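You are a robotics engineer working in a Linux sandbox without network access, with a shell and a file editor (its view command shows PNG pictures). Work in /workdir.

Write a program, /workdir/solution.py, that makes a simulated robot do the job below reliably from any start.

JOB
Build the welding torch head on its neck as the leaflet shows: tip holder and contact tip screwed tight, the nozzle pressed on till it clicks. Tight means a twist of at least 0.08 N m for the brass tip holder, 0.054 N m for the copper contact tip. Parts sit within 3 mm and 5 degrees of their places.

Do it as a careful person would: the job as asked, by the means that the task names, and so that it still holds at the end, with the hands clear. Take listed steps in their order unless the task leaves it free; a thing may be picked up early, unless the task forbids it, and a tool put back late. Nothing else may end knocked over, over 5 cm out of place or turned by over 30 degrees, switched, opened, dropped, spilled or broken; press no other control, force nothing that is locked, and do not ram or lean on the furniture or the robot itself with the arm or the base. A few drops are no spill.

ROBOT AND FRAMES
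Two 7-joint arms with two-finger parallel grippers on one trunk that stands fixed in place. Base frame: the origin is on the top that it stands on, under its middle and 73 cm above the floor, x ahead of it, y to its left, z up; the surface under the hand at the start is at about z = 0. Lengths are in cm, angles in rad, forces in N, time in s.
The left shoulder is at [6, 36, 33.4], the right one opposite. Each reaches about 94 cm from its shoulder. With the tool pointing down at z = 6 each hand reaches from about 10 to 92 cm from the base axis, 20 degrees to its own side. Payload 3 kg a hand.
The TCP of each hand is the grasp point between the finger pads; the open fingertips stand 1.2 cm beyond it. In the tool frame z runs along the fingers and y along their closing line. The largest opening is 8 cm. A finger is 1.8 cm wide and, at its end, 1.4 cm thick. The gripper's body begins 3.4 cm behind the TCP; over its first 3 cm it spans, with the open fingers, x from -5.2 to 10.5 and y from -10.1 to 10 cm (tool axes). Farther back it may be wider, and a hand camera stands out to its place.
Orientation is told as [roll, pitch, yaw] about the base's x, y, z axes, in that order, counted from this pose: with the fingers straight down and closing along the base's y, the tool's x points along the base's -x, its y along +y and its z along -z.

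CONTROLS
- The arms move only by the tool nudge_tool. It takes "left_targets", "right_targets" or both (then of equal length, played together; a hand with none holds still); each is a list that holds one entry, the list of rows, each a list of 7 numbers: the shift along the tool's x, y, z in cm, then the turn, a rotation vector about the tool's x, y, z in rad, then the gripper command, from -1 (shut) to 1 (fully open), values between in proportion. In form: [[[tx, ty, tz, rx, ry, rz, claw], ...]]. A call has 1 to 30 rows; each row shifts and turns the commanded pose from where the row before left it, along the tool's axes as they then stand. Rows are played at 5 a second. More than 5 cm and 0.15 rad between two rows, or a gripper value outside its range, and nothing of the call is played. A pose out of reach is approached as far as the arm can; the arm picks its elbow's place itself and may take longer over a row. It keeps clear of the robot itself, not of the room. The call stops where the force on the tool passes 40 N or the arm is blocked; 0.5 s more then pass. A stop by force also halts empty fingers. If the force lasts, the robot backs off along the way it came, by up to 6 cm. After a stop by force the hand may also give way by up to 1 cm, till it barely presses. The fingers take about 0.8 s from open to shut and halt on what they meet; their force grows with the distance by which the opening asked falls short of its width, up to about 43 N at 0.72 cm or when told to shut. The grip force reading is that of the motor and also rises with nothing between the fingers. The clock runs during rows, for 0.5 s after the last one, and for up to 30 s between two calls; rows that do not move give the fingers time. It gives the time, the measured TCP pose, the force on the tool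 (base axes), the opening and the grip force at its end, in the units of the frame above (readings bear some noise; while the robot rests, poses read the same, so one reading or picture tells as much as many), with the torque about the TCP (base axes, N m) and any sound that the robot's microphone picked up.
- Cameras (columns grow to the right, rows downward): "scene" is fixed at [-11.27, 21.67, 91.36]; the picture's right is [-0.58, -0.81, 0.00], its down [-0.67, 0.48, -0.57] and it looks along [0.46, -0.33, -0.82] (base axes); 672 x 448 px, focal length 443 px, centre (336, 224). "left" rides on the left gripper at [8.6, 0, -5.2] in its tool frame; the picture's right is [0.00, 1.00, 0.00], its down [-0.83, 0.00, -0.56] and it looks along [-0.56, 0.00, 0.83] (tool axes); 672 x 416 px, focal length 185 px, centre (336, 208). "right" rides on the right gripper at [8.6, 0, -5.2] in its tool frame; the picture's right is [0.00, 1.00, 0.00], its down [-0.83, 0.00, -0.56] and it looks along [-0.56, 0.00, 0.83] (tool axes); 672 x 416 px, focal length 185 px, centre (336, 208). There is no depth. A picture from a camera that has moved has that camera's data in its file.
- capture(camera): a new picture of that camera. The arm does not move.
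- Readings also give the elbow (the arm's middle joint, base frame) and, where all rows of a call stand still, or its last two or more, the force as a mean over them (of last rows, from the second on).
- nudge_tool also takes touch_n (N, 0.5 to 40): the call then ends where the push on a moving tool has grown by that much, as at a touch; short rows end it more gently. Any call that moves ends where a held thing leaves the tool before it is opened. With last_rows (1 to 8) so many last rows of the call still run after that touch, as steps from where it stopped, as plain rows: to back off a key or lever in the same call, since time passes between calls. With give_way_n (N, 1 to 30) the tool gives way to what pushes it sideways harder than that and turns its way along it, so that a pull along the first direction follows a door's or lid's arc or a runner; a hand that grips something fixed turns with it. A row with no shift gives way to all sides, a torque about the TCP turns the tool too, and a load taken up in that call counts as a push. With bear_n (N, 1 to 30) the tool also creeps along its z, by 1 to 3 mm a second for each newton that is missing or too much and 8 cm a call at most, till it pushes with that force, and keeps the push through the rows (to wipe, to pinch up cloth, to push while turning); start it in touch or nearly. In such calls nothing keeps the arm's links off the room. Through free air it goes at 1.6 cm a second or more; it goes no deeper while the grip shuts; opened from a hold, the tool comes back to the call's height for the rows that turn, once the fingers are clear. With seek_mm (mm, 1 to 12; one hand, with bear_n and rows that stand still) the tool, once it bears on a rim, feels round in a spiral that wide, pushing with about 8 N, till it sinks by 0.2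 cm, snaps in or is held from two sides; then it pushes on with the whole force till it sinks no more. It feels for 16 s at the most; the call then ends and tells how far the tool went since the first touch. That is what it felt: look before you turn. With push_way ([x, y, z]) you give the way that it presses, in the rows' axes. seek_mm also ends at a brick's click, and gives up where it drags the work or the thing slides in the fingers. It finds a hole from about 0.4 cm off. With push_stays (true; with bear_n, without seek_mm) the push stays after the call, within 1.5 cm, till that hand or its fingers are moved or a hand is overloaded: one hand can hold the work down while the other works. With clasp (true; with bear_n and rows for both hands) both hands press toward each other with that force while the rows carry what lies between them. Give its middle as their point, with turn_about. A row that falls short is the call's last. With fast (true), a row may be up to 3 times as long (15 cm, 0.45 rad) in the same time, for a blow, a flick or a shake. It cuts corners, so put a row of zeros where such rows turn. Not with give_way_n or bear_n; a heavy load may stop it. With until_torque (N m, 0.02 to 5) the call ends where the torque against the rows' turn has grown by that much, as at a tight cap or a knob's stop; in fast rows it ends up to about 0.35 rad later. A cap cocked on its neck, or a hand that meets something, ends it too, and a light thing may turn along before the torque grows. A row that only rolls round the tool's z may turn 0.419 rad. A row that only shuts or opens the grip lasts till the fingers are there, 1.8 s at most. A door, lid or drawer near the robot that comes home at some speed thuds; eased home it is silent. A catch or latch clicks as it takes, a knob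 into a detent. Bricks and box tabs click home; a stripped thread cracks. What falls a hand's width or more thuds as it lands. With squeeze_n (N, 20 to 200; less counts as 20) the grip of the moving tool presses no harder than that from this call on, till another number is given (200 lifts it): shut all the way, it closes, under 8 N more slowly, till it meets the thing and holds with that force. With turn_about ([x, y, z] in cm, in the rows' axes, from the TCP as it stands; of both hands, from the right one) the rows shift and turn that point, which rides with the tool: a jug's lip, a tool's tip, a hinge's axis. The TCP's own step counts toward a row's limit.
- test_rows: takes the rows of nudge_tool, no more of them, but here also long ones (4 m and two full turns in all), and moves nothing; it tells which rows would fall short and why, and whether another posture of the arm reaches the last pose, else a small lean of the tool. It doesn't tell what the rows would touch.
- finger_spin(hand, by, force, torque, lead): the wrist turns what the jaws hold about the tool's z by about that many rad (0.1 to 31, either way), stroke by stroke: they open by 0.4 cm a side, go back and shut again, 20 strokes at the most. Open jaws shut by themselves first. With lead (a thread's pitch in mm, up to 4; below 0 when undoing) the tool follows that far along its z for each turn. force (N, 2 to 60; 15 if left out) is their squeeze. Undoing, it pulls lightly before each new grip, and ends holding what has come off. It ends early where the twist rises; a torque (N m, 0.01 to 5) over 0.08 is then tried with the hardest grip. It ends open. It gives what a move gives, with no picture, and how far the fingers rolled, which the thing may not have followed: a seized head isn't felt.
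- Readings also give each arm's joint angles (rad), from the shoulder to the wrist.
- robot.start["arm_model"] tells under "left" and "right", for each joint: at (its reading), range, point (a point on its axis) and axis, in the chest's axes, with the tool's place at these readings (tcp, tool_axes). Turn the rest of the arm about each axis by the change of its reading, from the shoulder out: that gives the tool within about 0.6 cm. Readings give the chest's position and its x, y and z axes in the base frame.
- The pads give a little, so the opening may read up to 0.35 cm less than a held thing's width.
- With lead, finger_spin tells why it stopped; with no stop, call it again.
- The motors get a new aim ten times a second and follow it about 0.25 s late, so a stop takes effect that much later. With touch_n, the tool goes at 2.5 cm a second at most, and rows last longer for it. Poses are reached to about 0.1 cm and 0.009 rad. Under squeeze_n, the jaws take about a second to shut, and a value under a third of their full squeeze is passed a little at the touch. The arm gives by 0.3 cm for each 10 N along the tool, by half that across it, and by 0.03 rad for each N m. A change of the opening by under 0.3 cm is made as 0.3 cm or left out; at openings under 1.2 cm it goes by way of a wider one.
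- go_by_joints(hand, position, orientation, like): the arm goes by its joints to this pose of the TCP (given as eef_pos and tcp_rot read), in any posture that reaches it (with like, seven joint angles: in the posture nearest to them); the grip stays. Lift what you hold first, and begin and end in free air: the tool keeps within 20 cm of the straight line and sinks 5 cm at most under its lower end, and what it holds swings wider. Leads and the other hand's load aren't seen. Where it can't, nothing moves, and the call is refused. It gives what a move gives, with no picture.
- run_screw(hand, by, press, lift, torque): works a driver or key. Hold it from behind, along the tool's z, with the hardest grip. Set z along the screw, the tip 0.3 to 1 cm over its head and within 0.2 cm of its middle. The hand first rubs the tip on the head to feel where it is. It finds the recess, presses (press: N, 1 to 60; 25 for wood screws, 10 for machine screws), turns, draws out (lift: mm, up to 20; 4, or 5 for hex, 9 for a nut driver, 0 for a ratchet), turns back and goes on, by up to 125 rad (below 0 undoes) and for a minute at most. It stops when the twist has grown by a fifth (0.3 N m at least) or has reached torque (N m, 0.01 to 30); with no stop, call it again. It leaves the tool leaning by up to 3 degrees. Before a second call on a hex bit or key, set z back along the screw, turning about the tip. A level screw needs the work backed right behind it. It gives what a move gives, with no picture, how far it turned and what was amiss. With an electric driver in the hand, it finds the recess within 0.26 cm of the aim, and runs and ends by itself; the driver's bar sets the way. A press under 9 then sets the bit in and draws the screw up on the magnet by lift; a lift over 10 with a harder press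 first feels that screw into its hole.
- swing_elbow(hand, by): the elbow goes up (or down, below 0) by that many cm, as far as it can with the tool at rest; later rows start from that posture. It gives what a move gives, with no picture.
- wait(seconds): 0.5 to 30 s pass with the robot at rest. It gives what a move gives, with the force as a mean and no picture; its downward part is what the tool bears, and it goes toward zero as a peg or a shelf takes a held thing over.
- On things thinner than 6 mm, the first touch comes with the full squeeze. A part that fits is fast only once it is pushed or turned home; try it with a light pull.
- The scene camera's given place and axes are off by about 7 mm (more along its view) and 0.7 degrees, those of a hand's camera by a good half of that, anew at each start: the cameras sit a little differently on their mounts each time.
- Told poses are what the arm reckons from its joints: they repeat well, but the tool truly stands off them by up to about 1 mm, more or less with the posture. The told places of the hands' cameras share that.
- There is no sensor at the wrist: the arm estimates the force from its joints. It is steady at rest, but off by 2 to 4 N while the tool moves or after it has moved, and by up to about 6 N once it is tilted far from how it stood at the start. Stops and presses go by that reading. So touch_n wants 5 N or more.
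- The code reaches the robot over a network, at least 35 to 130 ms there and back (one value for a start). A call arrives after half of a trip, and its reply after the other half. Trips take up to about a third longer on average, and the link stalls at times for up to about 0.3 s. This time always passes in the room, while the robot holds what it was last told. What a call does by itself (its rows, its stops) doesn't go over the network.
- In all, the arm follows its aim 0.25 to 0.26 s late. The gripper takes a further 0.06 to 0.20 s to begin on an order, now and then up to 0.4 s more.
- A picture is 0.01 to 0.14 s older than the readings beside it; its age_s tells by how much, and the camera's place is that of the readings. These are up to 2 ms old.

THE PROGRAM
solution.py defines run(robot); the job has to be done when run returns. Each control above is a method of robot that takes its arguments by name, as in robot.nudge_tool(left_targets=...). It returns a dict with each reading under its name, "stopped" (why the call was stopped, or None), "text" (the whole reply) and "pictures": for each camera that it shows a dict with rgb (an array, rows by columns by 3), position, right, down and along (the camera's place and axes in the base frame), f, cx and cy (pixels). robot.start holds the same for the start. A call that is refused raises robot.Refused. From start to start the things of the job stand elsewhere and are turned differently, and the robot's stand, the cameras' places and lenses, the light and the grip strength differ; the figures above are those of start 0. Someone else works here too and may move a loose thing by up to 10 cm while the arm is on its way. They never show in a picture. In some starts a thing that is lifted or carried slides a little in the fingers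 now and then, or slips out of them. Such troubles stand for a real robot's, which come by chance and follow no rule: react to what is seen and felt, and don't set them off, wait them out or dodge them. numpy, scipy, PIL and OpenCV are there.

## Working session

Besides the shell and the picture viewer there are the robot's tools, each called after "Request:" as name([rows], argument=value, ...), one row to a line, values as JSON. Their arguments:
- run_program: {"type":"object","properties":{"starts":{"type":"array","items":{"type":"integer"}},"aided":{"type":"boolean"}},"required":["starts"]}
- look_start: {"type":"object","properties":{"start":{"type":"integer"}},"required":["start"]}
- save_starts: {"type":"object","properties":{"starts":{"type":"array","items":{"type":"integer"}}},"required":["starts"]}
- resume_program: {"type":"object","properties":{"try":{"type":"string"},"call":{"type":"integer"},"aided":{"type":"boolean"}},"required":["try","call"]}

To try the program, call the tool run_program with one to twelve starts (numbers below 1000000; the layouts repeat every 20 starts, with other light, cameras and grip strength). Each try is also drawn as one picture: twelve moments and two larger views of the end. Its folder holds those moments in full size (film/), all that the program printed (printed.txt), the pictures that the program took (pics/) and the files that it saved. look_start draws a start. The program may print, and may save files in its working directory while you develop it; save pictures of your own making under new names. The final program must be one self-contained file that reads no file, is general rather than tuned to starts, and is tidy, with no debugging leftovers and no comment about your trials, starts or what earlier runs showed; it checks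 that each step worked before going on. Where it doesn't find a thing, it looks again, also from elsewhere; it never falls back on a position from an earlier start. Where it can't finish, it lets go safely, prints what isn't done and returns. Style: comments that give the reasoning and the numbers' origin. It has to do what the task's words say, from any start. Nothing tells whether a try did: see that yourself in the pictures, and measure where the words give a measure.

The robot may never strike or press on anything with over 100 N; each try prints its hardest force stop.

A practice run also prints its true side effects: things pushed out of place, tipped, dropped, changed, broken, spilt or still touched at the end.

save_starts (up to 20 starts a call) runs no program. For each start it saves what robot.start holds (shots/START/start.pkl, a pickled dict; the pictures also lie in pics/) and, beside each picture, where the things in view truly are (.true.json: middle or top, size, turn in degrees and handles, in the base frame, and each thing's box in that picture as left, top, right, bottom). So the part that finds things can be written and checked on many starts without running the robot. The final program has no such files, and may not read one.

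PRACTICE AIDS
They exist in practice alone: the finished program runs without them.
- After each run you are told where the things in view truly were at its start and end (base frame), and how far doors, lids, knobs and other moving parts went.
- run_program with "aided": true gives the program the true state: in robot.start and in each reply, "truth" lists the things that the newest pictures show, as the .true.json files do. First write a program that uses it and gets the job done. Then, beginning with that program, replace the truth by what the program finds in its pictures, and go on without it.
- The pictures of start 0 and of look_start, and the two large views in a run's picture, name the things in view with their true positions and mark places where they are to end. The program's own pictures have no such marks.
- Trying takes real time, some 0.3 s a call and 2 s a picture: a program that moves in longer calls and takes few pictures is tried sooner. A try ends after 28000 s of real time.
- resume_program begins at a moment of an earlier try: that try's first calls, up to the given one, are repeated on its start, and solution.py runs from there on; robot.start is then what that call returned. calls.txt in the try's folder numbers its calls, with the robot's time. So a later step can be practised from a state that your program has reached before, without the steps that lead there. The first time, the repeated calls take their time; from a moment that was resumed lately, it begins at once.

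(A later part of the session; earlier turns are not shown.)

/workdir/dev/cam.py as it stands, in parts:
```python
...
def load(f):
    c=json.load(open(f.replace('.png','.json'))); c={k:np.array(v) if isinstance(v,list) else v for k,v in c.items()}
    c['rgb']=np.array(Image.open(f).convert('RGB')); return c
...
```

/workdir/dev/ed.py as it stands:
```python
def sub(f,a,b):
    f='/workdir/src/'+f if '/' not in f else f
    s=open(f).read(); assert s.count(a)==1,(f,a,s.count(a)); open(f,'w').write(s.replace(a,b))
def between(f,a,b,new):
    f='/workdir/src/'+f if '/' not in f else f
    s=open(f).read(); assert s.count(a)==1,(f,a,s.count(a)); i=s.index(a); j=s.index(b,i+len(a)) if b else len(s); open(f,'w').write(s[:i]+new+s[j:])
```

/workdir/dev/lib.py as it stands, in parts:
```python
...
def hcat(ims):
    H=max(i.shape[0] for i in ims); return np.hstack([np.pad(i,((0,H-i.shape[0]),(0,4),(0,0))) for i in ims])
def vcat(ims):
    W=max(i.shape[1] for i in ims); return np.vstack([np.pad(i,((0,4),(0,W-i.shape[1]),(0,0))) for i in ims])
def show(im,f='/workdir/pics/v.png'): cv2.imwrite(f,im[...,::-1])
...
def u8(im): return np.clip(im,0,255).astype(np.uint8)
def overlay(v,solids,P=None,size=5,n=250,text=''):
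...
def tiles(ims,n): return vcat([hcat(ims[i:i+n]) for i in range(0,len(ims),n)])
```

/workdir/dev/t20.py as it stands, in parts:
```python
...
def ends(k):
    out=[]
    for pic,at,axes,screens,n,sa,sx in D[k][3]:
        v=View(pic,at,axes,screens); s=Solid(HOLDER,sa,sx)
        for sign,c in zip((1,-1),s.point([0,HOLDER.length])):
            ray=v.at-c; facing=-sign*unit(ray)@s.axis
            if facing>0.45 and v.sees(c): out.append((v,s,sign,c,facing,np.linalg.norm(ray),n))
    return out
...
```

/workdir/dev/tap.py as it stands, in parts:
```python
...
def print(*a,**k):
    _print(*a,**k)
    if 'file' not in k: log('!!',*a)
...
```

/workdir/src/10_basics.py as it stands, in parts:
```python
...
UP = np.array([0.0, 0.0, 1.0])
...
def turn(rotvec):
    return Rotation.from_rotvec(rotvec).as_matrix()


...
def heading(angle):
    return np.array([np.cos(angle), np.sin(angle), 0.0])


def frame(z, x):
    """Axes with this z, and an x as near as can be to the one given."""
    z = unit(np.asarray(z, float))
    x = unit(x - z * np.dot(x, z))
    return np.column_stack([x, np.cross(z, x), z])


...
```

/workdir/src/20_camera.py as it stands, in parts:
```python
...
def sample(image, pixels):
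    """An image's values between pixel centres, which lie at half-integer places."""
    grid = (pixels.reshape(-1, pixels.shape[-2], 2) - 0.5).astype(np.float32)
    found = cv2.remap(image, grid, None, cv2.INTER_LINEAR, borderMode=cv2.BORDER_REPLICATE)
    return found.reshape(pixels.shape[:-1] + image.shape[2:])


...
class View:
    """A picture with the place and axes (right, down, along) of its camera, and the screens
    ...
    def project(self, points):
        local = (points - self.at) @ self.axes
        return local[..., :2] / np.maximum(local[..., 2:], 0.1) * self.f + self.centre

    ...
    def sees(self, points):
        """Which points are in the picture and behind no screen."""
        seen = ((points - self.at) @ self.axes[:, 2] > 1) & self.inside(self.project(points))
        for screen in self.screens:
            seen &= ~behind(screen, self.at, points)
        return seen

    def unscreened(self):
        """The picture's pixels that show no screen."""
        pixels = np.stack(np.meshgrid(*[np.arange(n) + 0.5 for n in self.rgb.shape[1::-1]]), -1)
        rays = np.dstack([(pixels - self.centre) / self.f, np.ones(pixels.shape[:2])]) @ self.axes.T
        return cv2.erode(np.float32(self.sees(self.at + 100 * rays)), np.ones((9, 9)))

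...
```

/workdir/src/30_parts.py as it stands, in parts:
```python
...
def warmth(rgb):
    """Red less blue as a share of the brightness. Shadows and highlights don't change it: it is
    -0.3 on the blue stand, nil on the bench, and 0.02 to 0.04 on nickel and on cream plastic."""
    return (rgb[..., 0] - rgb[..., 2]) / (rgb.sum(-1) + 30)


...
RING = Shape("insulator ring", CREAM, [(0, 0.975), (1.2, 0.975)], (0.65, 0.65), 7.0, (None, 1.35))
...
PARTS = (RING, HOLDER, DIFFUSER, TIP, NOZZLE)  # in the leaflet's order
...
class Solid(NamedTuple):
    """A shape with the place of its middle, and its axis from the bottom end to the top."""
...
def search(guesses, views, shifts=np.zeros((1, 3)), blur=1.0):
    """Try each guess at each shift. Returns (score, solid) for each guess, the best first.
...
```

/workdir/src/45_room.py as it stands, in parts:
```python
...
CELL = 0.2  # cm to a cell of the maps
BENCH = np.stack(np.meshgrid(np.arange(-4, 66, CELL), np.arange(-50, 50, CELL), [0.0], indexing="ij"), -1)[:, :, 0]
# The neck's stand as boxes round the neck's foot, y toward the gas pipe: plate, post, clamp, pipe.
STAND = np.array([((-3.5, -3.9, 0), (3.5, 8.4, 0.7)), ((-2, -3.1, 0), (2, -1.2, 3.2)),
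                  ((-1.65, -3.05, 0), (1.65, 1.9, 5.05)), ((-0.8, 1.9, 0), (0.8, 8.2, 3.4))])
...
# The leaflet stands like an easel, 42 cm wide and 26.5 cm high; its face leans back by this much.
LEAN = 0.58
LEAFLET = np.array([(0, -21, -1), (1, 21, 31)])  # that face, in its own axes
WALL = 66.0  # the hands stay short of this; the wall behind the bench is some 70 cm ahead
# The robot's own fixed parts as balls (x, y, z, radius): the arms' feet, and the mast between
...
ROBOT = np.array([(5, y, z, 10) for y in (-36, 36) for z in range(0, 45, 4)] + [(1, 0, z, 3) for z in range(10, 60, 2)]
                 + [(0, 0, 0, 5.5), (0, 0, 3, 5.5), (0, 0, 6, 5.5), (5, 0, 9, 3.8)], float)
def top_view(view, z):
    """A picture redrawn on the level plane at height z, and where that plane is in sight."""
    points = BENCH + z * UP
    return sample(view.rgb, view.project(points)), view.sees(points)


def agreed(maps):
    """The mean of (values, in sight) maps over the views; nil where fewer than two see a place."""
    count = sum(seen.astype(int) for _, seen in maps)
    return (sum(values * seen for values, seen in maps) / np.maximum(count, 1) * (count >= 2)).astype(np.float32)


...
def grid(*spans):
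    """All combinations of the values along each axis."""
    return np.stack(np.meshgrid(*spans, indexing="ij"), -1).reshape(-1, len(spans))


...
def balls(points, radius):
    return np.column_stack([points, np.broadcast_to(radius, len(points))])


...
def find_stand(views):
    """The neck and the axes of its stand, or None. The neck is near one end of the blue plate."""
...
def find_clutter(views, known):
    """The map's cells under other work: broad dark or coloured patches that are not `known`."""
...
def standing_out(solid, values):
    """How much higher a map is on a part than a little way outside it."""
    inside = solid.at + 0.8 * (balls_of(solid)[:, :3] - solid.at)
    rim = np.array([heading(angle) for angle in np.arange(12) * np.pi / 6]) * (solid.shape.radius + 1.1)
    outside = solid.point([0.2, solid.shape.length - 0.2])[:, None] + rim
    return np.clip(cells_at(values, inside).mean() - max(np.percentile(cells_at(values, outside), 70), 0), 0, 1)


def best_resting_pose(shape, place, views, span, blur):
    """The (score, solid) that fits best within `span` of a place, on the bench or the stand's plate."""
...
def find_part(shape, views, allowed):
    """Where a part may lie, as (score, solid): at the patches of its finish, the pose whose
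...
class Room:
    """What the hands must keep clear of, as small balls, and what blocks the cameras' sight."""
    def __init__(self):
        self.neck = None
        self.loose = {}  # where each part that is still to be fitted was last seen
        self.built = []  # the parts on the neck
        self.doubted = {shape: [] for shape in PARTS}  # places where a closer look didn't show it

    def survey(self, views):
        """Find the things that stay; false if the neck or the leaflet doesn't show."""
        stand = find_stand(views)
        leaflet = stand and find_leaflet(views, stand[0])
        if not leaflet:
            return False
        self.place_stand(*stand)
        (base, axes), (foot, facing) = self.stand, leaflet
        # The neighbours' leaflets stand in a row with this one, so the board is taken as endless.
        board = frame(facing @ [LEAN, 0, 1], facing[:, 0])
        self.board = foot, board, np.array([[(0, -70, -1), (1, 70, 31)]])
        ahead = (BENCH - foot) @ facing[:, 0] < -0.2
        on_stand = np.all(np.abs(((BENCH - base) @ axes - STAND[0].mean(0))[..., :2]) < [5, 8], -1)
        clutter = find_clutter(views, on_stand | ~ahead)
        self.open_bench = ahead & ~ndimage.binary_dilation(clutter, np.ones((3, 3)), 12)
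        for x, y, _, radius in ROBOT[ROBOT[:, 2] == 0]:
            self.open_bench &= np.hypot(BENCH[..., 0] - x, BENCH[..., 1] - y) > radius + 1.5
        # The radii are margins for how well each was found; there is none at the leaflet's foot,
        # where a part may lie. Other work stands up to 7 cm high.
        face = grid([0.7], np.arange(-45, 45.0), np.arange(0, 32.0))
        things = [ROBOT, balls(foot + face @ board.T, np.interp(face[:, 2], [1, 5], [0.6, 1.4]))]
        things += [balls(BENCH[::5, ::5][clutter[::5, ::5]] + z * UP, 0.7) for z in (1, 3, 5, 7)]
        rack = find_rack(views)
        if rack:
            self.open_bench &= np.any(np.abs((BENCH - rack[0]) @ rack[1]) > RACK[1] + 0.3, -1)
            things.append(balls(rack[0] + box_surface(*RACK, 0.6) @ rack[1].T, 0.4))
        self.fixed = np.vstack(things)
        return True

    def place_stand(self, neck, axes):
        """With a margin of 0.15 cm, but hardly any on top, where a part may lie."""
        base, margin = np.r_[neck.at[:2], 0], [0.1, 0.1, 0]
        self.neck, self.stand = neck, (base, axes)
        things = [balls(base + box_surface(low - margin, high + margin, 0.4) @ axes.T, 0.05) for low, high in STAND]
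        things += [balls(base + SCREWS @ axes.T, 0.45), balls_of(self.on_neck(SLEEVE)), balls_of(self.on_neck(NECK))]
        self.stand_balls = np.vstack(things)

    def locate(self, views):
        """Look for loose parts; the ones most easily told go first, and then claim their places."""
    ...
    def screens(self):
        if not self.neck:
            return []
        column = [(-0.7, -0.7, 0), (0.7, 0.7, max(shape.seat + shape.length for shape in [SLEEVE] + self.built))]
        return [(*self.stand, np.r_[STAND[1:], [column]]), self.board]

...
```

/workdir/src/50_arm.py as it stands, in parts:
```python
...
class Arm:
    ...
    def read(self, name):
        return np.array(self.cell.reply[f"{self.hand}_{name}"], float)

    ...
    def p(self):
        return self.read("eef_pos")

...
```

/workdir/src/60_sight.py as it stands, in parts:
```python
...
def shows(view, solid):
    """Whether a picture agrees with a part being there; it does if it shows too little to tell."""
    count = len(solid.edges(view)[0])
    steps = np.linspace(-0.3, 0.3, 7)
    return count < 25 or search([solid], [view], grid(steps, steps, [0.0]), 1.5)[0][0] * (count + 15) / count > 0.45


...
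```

```bash
cd /workdir && cat > /tmp/e.py <<'E'
exec(open('/workdir/dev/ed.py').read())
f='src/45_room.py'
between(f,'def find_leaflet','def find_clutter','''def leaflet_face(views, details, before, half):
    """The best (likeness, foot, axes with x level into it) for a leaflet's face 4 to 30 cm beyond a
    place, judged `half` cm to each side. Only on the true face does its print look alike from all places."""
    face = grid(np.arange(1, 20, 0.5), np.arange(-half, half + 0.1, 0.5)) @ [[LEAN, 0, 1], [0, 1, 0]]
    feet, matches = before + np.outer(np.arange(4, 30, 0.25), heading(0)), []
    for yaw in np.radians(np.arange(-20, 20.1, 1.0)):
        points = feet[:, None] + face @ turn(yaw * UP).T
        seen = np.array([sample(detail, view.project(points)) for view, detail in zip(views, details)])
        energy = np.sum(seen ** 2, (0, 2))
        likeness = (np.sum(seen.sum(0) ** 2, 1) - energy) / (energy + 0.1 * len(face))
        matches.append((likeness.max(), feet[likeness.argmax()], turn(yaw * UP)))
    return max(matches, key=lambda match: match[0])


def find_leaflet(views, before):
    """The leaflet beyond a place on the bench: the middle of its foot and its axes, or None."""
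    details = []
    for view in views:
        grey = view.rgb.mean(2)
        detail = cv2.GaussianBlur(grey, (0, 0), 1.5) - cv2.GaussianBlur(grey, (0, 0), 5)
        details.append(np.pad((np.tanh(detail / 10) * view.unscreened())[1:-1, 1:-1], 1))
    _, foot, axes = leaflet_face(views, details, before, 10)
    # Along its foot, the paper is brighter than the bench from all places; beyond its ends it isn't.
    feet, paper = foot + np.outer(np.arange(-45, 45, 0.25), axes[:, 1]), []
    for view in views:
        face = feet[:, None] + np.outer(np.arange(0.5, 6, 0.5), axes @ [LEAN, 0, 1])
        lit, bench = (sample(view.rgb, view.project(points)).mean(-1) for points in (face, face * [1, 1, 0] - 5 * axes[:, 0]))
        paper.append(np.where(view.sees(face).all(1), np.percentile(lit, 75, axis=1) - np.median(bench, 1), np.inf))
    paper = np.min(paper, 0)
    paper = np.where(np.isinf(paper), 0, np.tanh(paper / 15))
    aside = np.abs(np.arange(-25, 25.1, 0.25))
    steps = np.correlate(paper, np.where(aside < 21, 1 / 21, -1 / 4) / 8, "valid")
    middle = feet[steps.argmax() + len(aside) // 2]
    likeness, foot, axes = leaflet_face(views, details, np.r_[before[0], middle[1], 0], 20)
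    return foot, axes, likeness, steps, paper


''')
E
python3 /tmp/e.py; cat > /tmp/a.py <<'E'
exec(open('/workdir/dev/lib.py').read())
np.set_printoptions(precision=1)
D=pickle.load(open('/workdir/dev/surv.pkl','rb')); out=[]
import sys
for s in sorted(D)[int(sys.argv[1])::2]:
    V=[View(*a) for a in D[s][0]]
    neck,_=find_stand(V); base=neck.at*[1,1,0]
    T=sorted([t for t in D[s][1] if 'leaflet' in t['name']],key=lambda t:-t['centre'][1])
    own=find_leaflet(V,base+[0,2,0]); o=[]
    for k,r in enumerate((own,find_leaflet(V,np.r_[base[0],own[0][1]-53,0]),find_leaflet(V,np.r_[base[0],own[0][1]+53,0]))):
        f,A,l,st,pp=r; sec=st[np.abs(np.arange(len(st))-st.argmax())>16].max()
        if k<min(2,len(T)): t=T[k]; tf=np.array(t['centre'])*[1,1,0]-9.65*heading(np.radians(t['yaw']+90)); o.append('%.2f d%s yaw%.1f st %.2f/%.2f'%(l,(f-tf)[:2],np.degrees(np.arctan2(A[1,0],A[0,0]))-t['yaw']-90,st.max(),sec))
        else: o.append('%.2f %s %.2f'%(l,f[:2],st.max()))
    print(s,*o,sep=' | ')
E
export OMP_NUM_THREADS=1 OPENBLAS_NUM_THREADS=1; time (python3 /tmp/a.py 0 >/tmp/o0 & python3 /tmp/a.py 1 >/tmp/o1; wait); cat /tmp/o0 /tmp/o1
```

```text
0 | 2.69 d[-0.3 -0.2] yaw0.0 st 1.45/0.28 | 1.65 d[-0.5 10.2] yaw0.0 st 1.01/0.84 | 0.39 [53.2 68.5] 0.35
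9 | 2.83 d[-0.3  0.2] yaw0.0 st 1.25/0.40 | 1.70 d[-0.2 10.8] yaw0.0 st 1.34/0.90 | 1.58 [46.8 29. ] 0.38
12 | 3.05 d[-0.4  0. ] yaw-1.0 st 1.41/0.31 | 2.11 d[-0.6 11.5] yaw0.0 st 1.16/0.81 | 0.35 [35.9 72.4] 0.60
101 | 2.86 d[-0.1  0.3] yaw-1.0 st 1.10/0.32 | 1.90 d[-0.2 12.5] yaw-1.0 st 1.29/1.14 | 0.25 [37.5 44.2] 0.34
104 | 2.62 d[-0.3  0. ] yaw0.0 st 1.47/0.63 | 2.19 d[-0.5 10. ] yaw0.0 st 1.16/0.58 | 0.30 [36.3 73.1] 0.59
106 | 3.22 d[-0.1 -0.2] yaw0.0 st 1.28/0.32 | 2.31 d[-0.1 13. ] yaw0.0 st 1.21/0.82 | 0.33 [36.1 74.4] 0.43
108 | 3.14 d[-0.3 -0.1] yaw0.0 st 1.30/0.30 | 1.83 d[-1.2 23. ] yaw14.0 st 1.09/1.02 | 0.33 [42.6 70.6] 0.54
111 | 1.95 d[-0.3  0.2] yaw1.0 st 0.82/0.34 | 1.59 d[-0.5  6.5] yaw1.0 st 1.14/0.84 | 0.35 [66.7 46.3] 0.32
114 | 1.94 d[-0.4  0.1] yaw0.0 st 1.42/0.31 | 1.69 d[-0.4  9.2] yaw0.0 st 1.18/0.51 | 1.05 [48.8 40.4] 0.53
116 | 2.21 d[-0.3  0.3] yaw0.0 st 1.32/0.31 | 1.72 d[-0.2 12. ] yaw0.0 st 1.39/0.97 | 1.04 [48.5 38.2] 0.34
118 | 2.25 d[-0.2  0.1] yaw0.0 st 0.73/0.36 | 1.61 d[-0.4  5.9] yaw0.0 st 1.01/0.91 | 0.28 [41.1 45.7] 0.34
121 | 2.91 d[-0.3  0.2] yaw0.0 st 1.09/0.33 | 2.01 d[-0.5 10.1] yaw-1.0 st 1.30/1.07 | 0.24 [37.8 51.1] 0.59
3 | 2.21 d[-0.4  0.2] yaw0.0 st 1.24/0.71 | 1.87 d[-0.5  8.1] yaw-1.0 st 0.73/0.48 | 0.28 [41.  79.6] 0.28
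10 | 2.36 d[-0.2  0.1] yaw-1.0 st 1.44/0.69 | 1.55 d[0.1 9.2] yaw1.0 st 0.95/0.69 | 1.00 [54.6 55.8] 0.70
21 | 2.70 d[-0.3  0.3] yaw0.0 st 1.09/0.35 | 1.86 d[-0.2 12.5] yaw1.0 st 1.35/1.20 | 0.27 [36.3 45.6] 0.36
102 | 1.86 d[-0.2 -0. ] yaw-1.0 st 1.32/0.60 | 1.58 d[ 0.1 12.3] yaw0.0 st 0.91/0.56 | 0.48 [43.3 69.6] 0.43
105 | 2.99 d[-0.2 -0.1] yaw0.0 st 1.30/0.53 | 1.57 d[-0.2 13.9] yaw0.0 st 0.95/0.91 | 0.12 [66.8 79.8] 0.71
107 | 1.95 d[-0.4  0.2] yaw0.0 st 0.97/0.77 | 1.50 d[-0.  -0.2] yaw0.0 st 0.58/0.39 | 0.34 [42.5 35.9] 0.43
110 | 2.41 d[-0.2  0.1] yaw-1.0 st 1.52/0.59 | 1.50 d[-0.2  9.5] yaw0.0 st 0.95/0.87 | 0.18 [66.8 74.8] 0.56
113 | 3.03 d[-0.   0.2] yaw0.0 st 1.18/0.54 | 2.31 d[ 0. 14.] yaw-1.0 st 0.99/0.73 | 0.02 [41.  86.3] 0.36
115 | 1.74 d[-0.3 -0.1] yaw0.0 st 1.42/0.94 | 1.51 d[-0.5  9.6] yaw0.0 st 1.06/0.69 | 0.98 [51.5 31.5] 0.51
117 | 1.88 d[-0.1 -0.1] yaw-1.0 st 1.53/0.40 | 1.63 d[-0.4 12.8] yaw1.0 st 0.48/0.36 | 0.27 [64.8 50. ] 0.34
119 | 2.11 d[-0.3 -0. ] yaw1.0 st 1.38/0.44 | 1.58 d[-0.2 13.2] yaw-1.0 st 1.35/1.06 | 0.08 [41.1 65.8] 0.60
124 | 2.67 d[-0.4  0. ] yaw0.0 st 1.48/0.69 | 2.25 d[-0.3 10. ] yaw-1.0 st 1.13/0.57 | 1.28 [46.5 35.9] 0.65
real	5m25.902s
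user	10m5.867s
sys	0m18.955s
```

```bash
cd /workdir && cat > /tmp/e.py <<'E'
exec(open('/workdir/dev/ed.py').read())
f='src/45_room.py'
between(f,'def leaflet_face','def find_clutter','''def leaflet_face(views, details, before, half):
    """The face of a leaflet 4 to 30 cm beyond a place, judged `half` cm to each side: a point on its
    foot, and axes with x level into it; or None. Only on the true face does its print look alike
    from all places: by 1.1 to 3.5, against 0.6 at most where there is none."""
    face = grid(np.arange(1, 20, 0.5), np.arange(-half, half + 0.1, 0.5)) @ [[LEAN, 0, 1], [0, 1, 0]]
    feet, matches = before + np.outer(np.arange(4, 30, 0.25), heading(0)), []
    for yaw in np.radians(np.arange(-20, 20.1, 1.0)):
        points = feet[:, None] + face @ turn(yaw * UP).T
        seen = np.array([sample(detail, view.project(points)) for view, detail in zip(views, details)])
        energy = np.sum(seen ** 2, (0, 2))
        likeness = (np.sum(seen.sum(0) ** 2, 1) - energy) / (energy + 0.1 * len(face))
        matches.append((likeness.max(), feet[likeness.argmax()], turn(yaw * UP)))
    likeness, foot, axes = max(matches, key=lambda match: match[0])
    return (foot, axes) if likeness > 0.85 else None


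def leaflet_middle(views, foot, axes):
    """Along its foot, the paper is brighter than the bench from all places; beyond its ends it isn't."""
    feet, paper = foot + np.outer(np.arange(-45, 45, 0.25), axes[:, 1]), []
    face = feet[:, None] + np.outer(np.arange(0.5, 6, 0.5), axes @ [LEAN, 0, 1])
    for view in views:
        lit, bench = (sample(view.rgb, view.project(at)).mean(-1) for at in (face, face * [1, 1, 0] - 5 * axes[:, 0]))
        paper.append(np.where(view.sees(face).all(1), np.percentile(lit, 75, axis=1) - np.median(bench, 1), np.inf))
    paper = np.tanh(np.nan_to_num(np.min(paper, 0), posinf=0) / 15)
    aside = np.abs(np.arange(-25, 25.1, 0.25))
    return feet[np.correlate(paper, np.where(aside < 21, 1 / 21, -1 / 4), "valid").argmax() + len(aside) // 2]


def find_leaflets(views, neck):
    """The (middle of the foot, axes, half width) of the leaflet behind the neck, and of the
    neighbours' beside it, which are taken to fill the row; nothing if the first doesn't show."""
    details = []
    for view in views:
        grey = view.rgb.mean(2)
        detail = cv2.GaussianBlur(grey, (0, 0), 1.5) - cv2.GaussianBlur(grey, (0, 0), 5)
        details.append(np.pad((np.tanh(detail / 10) * view.unscreened())[1:-1, 1:-1], 1))
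    rough = leaflet_face(views, details, neck.at * [1, 1, 0], 10)
    if not rough:
        return []
    before = np.array([neck.at[0], leaflet_middle(views, *rough)[1], 0])
    own = leaflet_face(views, details, before, 20)
    others = [leaflet_face(views, details, before + [0, y, 0], 10) for y in (-53, 53)]
    return [(*own, 21.0)] + [(*other, 28.0) for other in others if other] if own else []


''')
sub(f,'LEAN = 0.58\nLEAFLET = np.array([(0, -21, -1), (1, 21, 31)])  # that face, in its own axes\n','LEAN = 0.58\n')
between(f,'        leaflet = stand and find_leaflet','        rack = find_rack','''        leaflets = stand and find_leaflets(views, stand[0])
        if not leaflets:
            return False
        self.place_stand(*stand)
        things, covered = [ROBOT], np.zeros(BENCH.shape[:2], bool)
        for foot, axes, half in leaflets:
            self.boards.append((foot, frame(axes @ [LEAN, 0, 1], axes[:, 0]), np.array([[(0, -half, -1), (1, half, 31)]])))
            local = (BENCH - foot) @ axes
            covered |= (local[..., 0] > -0.2) & (np.abs(local[..., 1]) < half)
            # The face and the easel's two ends. The radii are margins for how well each thing was
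            # found; there is none at the leaflet's foot, where a part may lie.
            back, y, z = grid(np.arange(0.8, 18), np.linspace(0.3 - half, half - 0.3, int(2 * half)), np.arange(0, 27.0)).T
            shell = np.column_stack([back + LEAN * z, y, z])[(back < 1) | (np.abs(y) > half - 0.5)]
            things.append(balls(foot + shell @ axes.T, np.interp(shell[:, 2], [1, 4], [0.7, 1.4])))
        base, axes = self.stand
        on_stand = np.all(np.abs(((BENCH - base) @ axes - STAND[0].mean(0))[..., :2]) < [5, 8], -1)
        clutter = find_clutter(views, on_stand | covered)
        things += [balls(BENCH[::5, ::5][clutter[::5, ::5]] + z * UP, 0.7) for z in (1, 3, 5, 7)]  # up to 7 cm high
        self.open_bench = ~covered & ~ndimage.binary_dilation(clutter, np.ones((3, 3)), 12)
        for x, y, _, radius in ROBOT[ROBOT[:, 2] == 0]:
            self.open_bench &= np.hypot(BENCH[..., 0] - x, BENCH[..., 1] - y) > radius + 1.5
''')
sub(f,"        self.neck = None\n        self.loose","        self.neck, self.boards = None, []\n        self.loose")
sub(f,"[column]]), self.board]","[column]])] + self.boards")
sub(f,"BENCH = np.stack(np.meshgrid(np.arange(-4, 66, CELL)","BENCH = np.stack(np.meshgrid(np.arange(-4, 60, CELL)")
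E
python3 /tmp/e.py; cat > /tmp/a.py <<'E'
exec(open('/workdir/dev/lib.py').read())
np.set_printoptions(precision=1)
D=pickle.load(open('/workdir/dev/surv.pkl','rb')); out=[]
import sys
for s in sorted(D)[int(sys.argv[1])::2]:
    V=[View(*a) for a in D[s][0]]
    room=Room(); ok=room.survey(V)
    for v in V: v.screens+=room.screens()
    room.locate(V)
    T=sorted([t for t in D[s][1] if 'leaflet' in t['name']],key=lambda t:-t['centre'][1]); o=[]
    for (f,A,b),t in zip(room.boards,T):
        tf=np.array(t['centre'])*[1,1,0]-9.65*heading(np.radians(t['yaw']+90)); o.append('d%s yaw%.1f'%((f-tf)[:2],np.degrees(np.arctan2(-A[0,1],A[1,1]))-t['yaw']-90))
    e=[]
    for sh in PARTS:
        t=[t for t in D[s][1] if t['name'].endswith(sh.name)]
        e.append('%.1f'%np.linalg.norm(room.loose[sh].at-t[0]['centre']) if sh in room.loose and t else '?')
    print(s,len(room.boards),*o,' '.join(e),len(room.fixed),sep=' | ')
    top=u8(np.moveaxis(agreed([(np.moveaxis(rgb,2,0),s_) for rgb,s_ in (top_view(v,.5) for v in V)]),0,2)).copy()
    top[room.open_bench^ndimage.binary_erosion(room.open_bench,iterations=2)]=(0,255,0)
    cv2.imwrite('/tmp/top%03d.png'%s,cv2.resize(top[::-1,::-1,::-1],None,fx=.6,fy=.6,interpolation=cv2.INTER_AREA))
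E
export OMP_NUM_THREADS=1 OPENBLAS_NUM_THREADS=1; time (python3 /tmp/a.py 0 >/tmp/o0 & python3 /tmp/a.py 1 >/tmp/o1; wait); cat /tmp/o0 /tmp/o1; python3 -c "
exec(open('/workdir/dev/lib.py').read())
show(tiles([cv2.imread(f)[...,::-1] for f in sorted(glob.glob('/tmp/top*.png'))],5))"
```

```text
0 | 2 | d[-0.3 -0.2] yaw0.0 | d[-0.5  5.7] yaw0.0 | 0.1 0.1 0.2 0.1 0.1 | 5579
9 | 2 | d[-0.3  0.2] yaw0.0 | d[-0.4  1.8] yaw-1.0 | 0.1 0.1 0.1 0.1 0.1 | 5783
12 | 2 | d[-0.4  0. ] yaw-1.0 | d[-0.4  5.2] yaw2.0 | 0.2 0.1 0.1 0.2 0.1 | 6323
101 | 2 | d[-0.1  0.3] yaw-1.0 | d[-0.5  0. ] yaw0.0 | 0.2 0.1 0.2 0.1 0.1 | 6183
104 | 2 | d[-0.3  0. ] yaw0.0 | d[-0.5  3.5] yaw0.0 | 0.1 0.2 0.1 0.1 0.2 | 6151
106 | 2 | d[-0.1 -0.2] yaw0.0 | d[-0.1  6.5] yaw1.0 | 0.2 0.2 0.2 0.2 0.2 | 6163
108 | 2 | d[-0.3 -0.1] yaw0.0 | d[-0.2  9. ] yaw2.0 | 0.1 0.1 0.1 0.1 0.2 | 5823
111 | 2 | d[-0.3  0.2] yaw1.0 | d[ 0.2 -8.5] yaw2.0 | 0.1 0.1 0.1 0.2 0.1 | 6171
114 | 2 | d[-0.4  0.1] yaw0.0 | d[-0.2  2.5] yaw2.0 | 31.5 0.2 0.3 0.4 0.5 | 6231
116 | 2 | d[-0.3  0.3] yaw0.0 | d[0.  1.2] yaw2.0 | 0.1 0.0 0.1 0.1 0.2 | 6019
118 | 2 | d[-0.2  0.1] yaw0.0 | d[ 0.1 -6.3] yaw3.0 | 0.1 0.2 0.1 0.1 0.3 | 6259
121 | 2 | d[-0.3  0.2] yaw0.0 | d[-0.5 -0.1] yaw1.0 | 0.2 0.1 0.2 0.2 0.1 | 5875
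3 | 2 | d[-0.4  0.2] yaw0.0 | d[-0.7 -0.7] yaw0.0 | 0.2 0.4 0.1 0.2 0.1 | 6403
10 | 2 | d[-0.2  0.3] yaw-1.0 | d[0.1 3.2] yaw0.0 | 0.2 0.1 0.1 0.1 0.3 | 6843
21 | 2 | d[-0.3  0.3] yaw0.0 | d[-0.2  0. ] yaw1.0 | 0.1 0.1 0.2 0.1 0.1 | 6127
102 | 2 | d[-0.2 -0. ] yaw-1.0 | d[-0.2  9.3] yaw2.0 | 0.1 0.2 0.1 0.4 0.1 | 5727
105 | 2 | d[-0.2 -0.1] yaw0.0 | d[-0.2  8.2] yaw-1.0 | 0.3 0.2 0.2 0.1 0.1 | 7119
107 | 2 | d[-0.4  0.2] yaw0.0 | d[-0.  -1.2] yaw0.0 | 0.4 0.1 0.1 0.2 0.4 | 5667
110 | 2 | d[-0.2  0.1] yaw-1.0 | d[-0.5  3. ] yaw1.0 | 0.2 0.2 0.1 0.1 0.2 | 6779
113 | 2 | d[-0.  -0.3] yaw0.0 | d[ 0.  13.6] yaw-1.0 | 0.1 0.1 0.1 0.1 0.1 | 6407
115 | 2 | d[-0.3 -0.1] yaw0.0 | d[-0.2  2.9] yaw0.0 | 0.1 0.6 0.1 0.3 0.1 | 5659
117 | 2 | d[-0.1 -0.1] yaw-1.0 | d[ 0.3 -5.2] yaw3.0 | 40.2 0.1 0.1 0.1 0.1 | 6723
119 | 2 | d[-0.3 -0. ] yaw1.0 | d[-0.4  4.9] yaw1.0 | 0.2 0.1 0.1 0.2 0.2 | 6799
124 | 2 | d[-0.4  0. ] yaw0.0 | d[-0.3  3.5] yaw0.0 | 0.3 0.2 0.2 0.2 0.1 | 6095
real	5m48.948s
user	11m11.968s
sys	0m13.421s
```

View /workdir/pics/v.png

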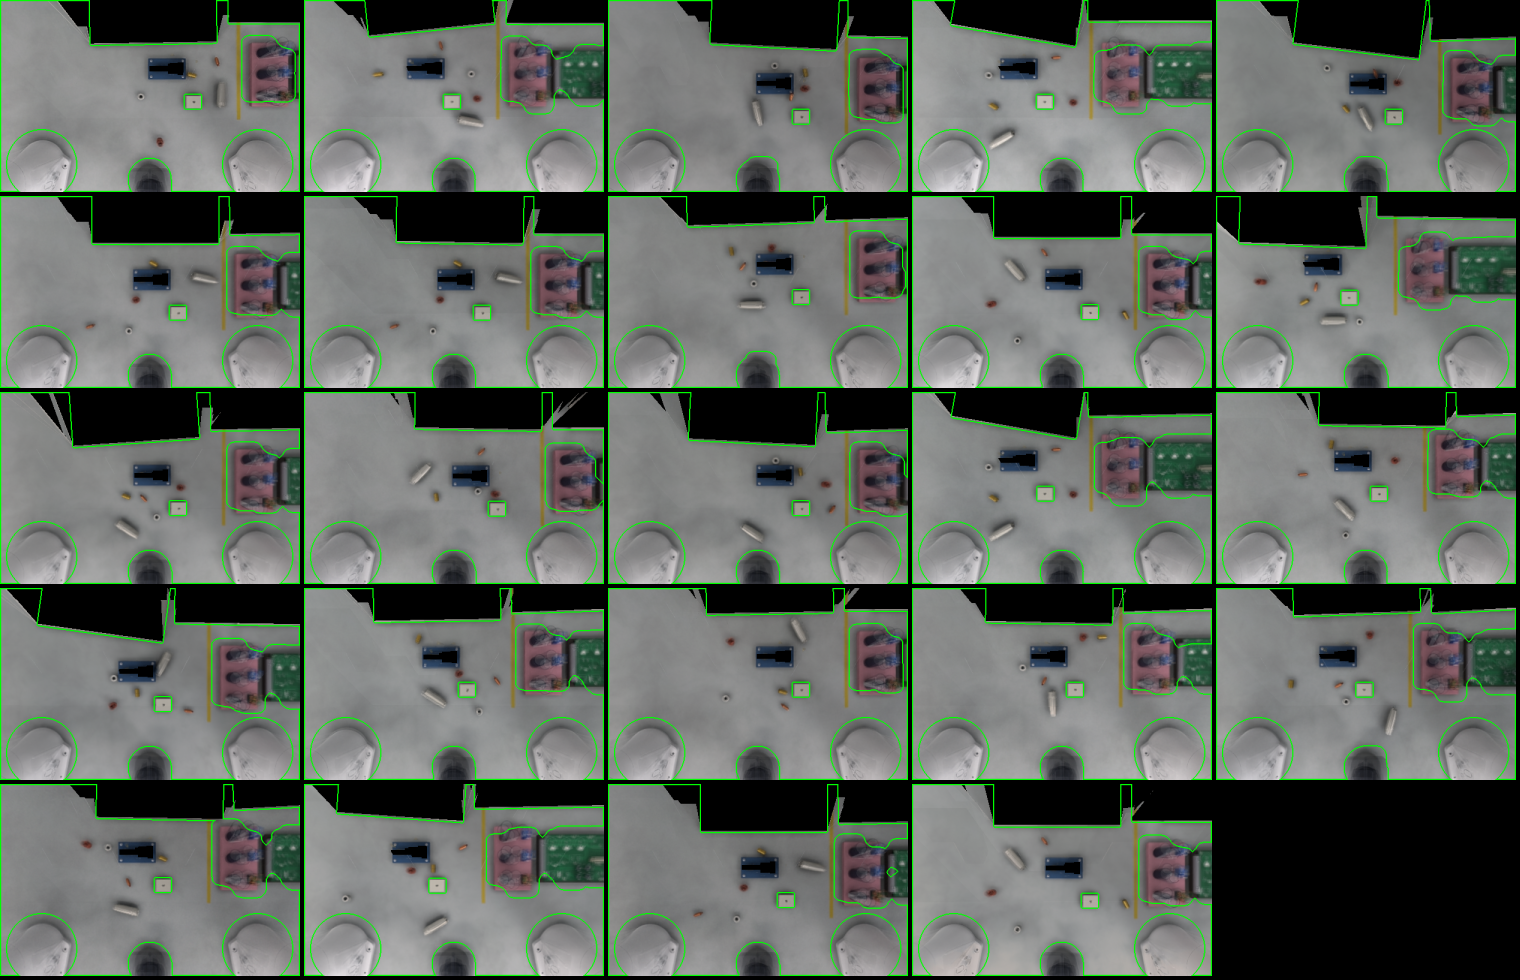

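```bash
cd /workdir && cat > /tmp/a.py <<'E'
exec(open('/workdir/dev/lib.py').read())
np.set_printoptions(precision=1)
D=pickle.load(open('/workdir/dev/surv.pkl','rb')); out=[]
for s in (114,117):
    V=[View(*a) for a in D[s][0]]
    room=Room(); ok=room.survey(V)
    for v in V: v.screens+=room.screens()
    F=sorted(find_part(RING,V,room.open_bench),key=lambda p:-p[0])[:3]
    print(s,[t['centre'] for t in D[s][1] if 'ring' in t['name']],[(round(a,2),b.at,b.axis,sum(bool(v.sees(b.at)) for v in V)) for a,b in F])
    for a,b in F[:2]: out.append(hcat([overlay(v,[b],None,6,200,'%.2f'%a) for v in V if v.sees(b.at)] or [np.zeros((10,10,3),np.uint8)]))
show(vcat(out))
E
python3 /tmp/a.py & cat > /tmp/b.py <<'E'
import pickle,glob,numpy as np
for f in sorted(glob.glob('/workdir/runs/*/rec.pkl')):
    run=f.split('/')[-2]
    if int(run[:3])<43: continue
    start,rec=pickle.load(open(f,'rb')); last={}; op={'left':8,'right':8}; held=set(); o=[]
    for i,(n,k,r) in enumerate(rec):
        if isinstance(r,tuple): continue
        if 'squeeze_n' in k:
            h='left' if 'left_targets' in k else 'right'
            for nm,c in last.items():
                if np.linalg.norm(np.array(c)-r[h+'_eef_pos'])<5: held.add(nm)
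        for t in r.get('truth',[]):
            nm=t['name'].split()[-1]
            if nm in('ring','holder','diffuser','tip','nozzle'):
                if nm in last and nm not in held and np.linalg.norm(np.subtract(t['centre'],last[nm]))>1: o.append('%s %s->%s %.1f'%(nm,last[nm],t['centre'],np.linalg.norm(np.subtract(t['centre'],last[nm]))))
                last[nm]=t['centre']
    print(run,*o)
E
python3 /tmp/b.py; wait
```

```text
043_start0 ring [27.8, 2.9, 0.6]->[24.4, -2.1, 0.6] 6.0
043_start3
043_start9 ring [37.8, -5.6, 0.6]->[40.5, 4.0, 0.6] 10.0
044_start102
044_start105
044_start106 ring [18.1, -2.2, 0.6]->[19.0, 5.9, 0.6] 8.1
044_start110
044_start115
044_start119
045_start119
046_start101 holder [37.5, -1.4, 0.7]->[38.3, 4.5, 0.7] 6.0
046_start104 holder [20.2, -21.3, 0.7]->[26.4, -22.7, 0.7] 6.4
046_start105
046_start108 holder [33.2, -14.3, 0.7]->[28.1, -17.2, 0.7] 5.9
046_start111
046_start119
047_start107
047_start113
047_start114
047_start116 holder [43.5, -13.4, 0.7]->[48.7, -21.4, 0.7] 9.5
047_start117
047_start118 ring [38.5, 13.7, 0.6]->[45.7, 17.7, 0.6] 8.2
047_start121 holder [37.3, -1.3, 0.7]->[38.7, 3.8, 0.7] 5.3
047_start124
114 [[19.0, -8.4, 0.6], [28.0, -32.9, 2.6]] [(np.float64(0.61), array([25.1,  8.5,  1.8]), array([ 0.9,  0.4, -0. ]), 6), (np.float64(0.59), array([21.8,  3.3,  1. ]), array([-0.4,  0.9,  0.1]), 6), (np.float64(0.54), array([ 28. , -38.6,   0.9]), array([ 0. ,  1. , -0.1]), 5)]
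117 [[22.0, 6.4, 0.6], [28.0, -27.9, 2.6]] [(np.float64(0.63), array([12.9, -7.4,  1.7]), array([-0.8,  0.6,  0. ]), 4), (np.float64(0.59), array([ 28.1, -33.4,   0.9]), array([ 0. ,  1. , -0.2]), 6), (np.float64(0.57), array([18.9, -9.2,  1.5]), array([-0.7,  0.7, -0. ]), 4)]
```

View /workdir/pics/v.png

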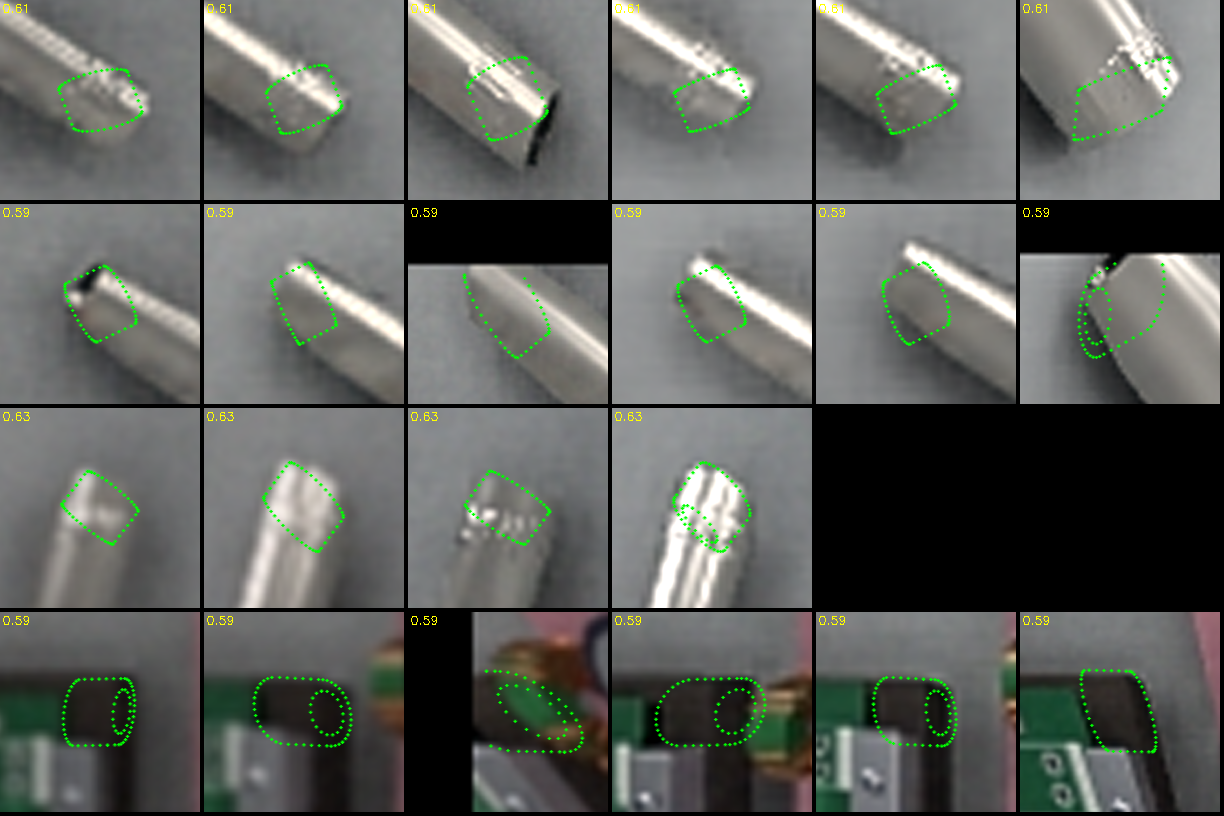

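```bash
cd /workdir && cat > /tmp/a.py <<'E'
exec(open('/workdir/dev/lib.py').read())
np.set_printoptions(precision=1)
D=pickle.load(open('/workdir/dev/surv.pkl','rb')); out=[]
for s in (114,117,107,124,116):
    V=[View(*a) for a in D[s][0]]
    P=np.array([t['centre'] for t in D[s][1] if t['name']=='insulator ring'][0])
    seeing=sorted([v for v in V if v.sees(P)],key=lambda v:np.linalg.norm(v.at-P))
    sc,so=best_resting_pose(RING,P*[1,1,0],seeing,.58,1.5)
    values = agreed([(RING.finish.shows(rgb), seen) for rgb, seen in (top_view(view, RING.radius + 0.3) for view in V)])
    values=ndimage.grey_closing(values,5)
    tr=Solid(RING,P,UP)
    print(s,round(sc,2),so.at,so.axis,'true',round(search([tr],V,grid(*[np.arange(-.3,.31,.1)]*2,[0.]))[0][0],2),'standing out %.2f'%standing_out(so,values), [ '%.3f'%warmth(sample(v.rgb,v.project(P+[.8,0,.6])[None]))[0] for v in seeing])
    out.append(hcat([overlay(v,[so],P,6,200,'') for v in seeing]+[u8(cv2.resize(np.dstack([values*255]*3),None,fx=.6,fy=.6)[::-1,::-1])]))
show(vcat(out))
E
python3 /tmp/a.py
```

```text
114 0.71 [19.  -8.4  1.4] [0. 0. 1.] true 0.79 standing out 0.55 ['0.017', '-0.008', '-0.005', '0.027']
117 0.76 [22.1  6.4  1.4] [-0.5  0.9  0.1] true 0.86 standing out 0.63 ['0.017', '0.017', '0.012', '0.014', '0.011', '0.012']
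107 0.77 [26.8 -8.   1.3] [-1.   0.2 -0.1] true 0.84 standing out 0.63 ['0.010', '0.019', '0.013', '0.018', '0.016', '0.000']
124 0.81 [11.5 14.6  0.6] [ 0.1 -0.   1. ] true 0.81 standing out 0.66 ['0.007', '0.017', '0.020', '0.007']
116 0.9 [33.3 12.9  0.6] [ 0. -0.  1.] true 0.9 standing out 0.60 ['0.024', '0.026', '0.009', '0.014', '0.014', '0.020']
```

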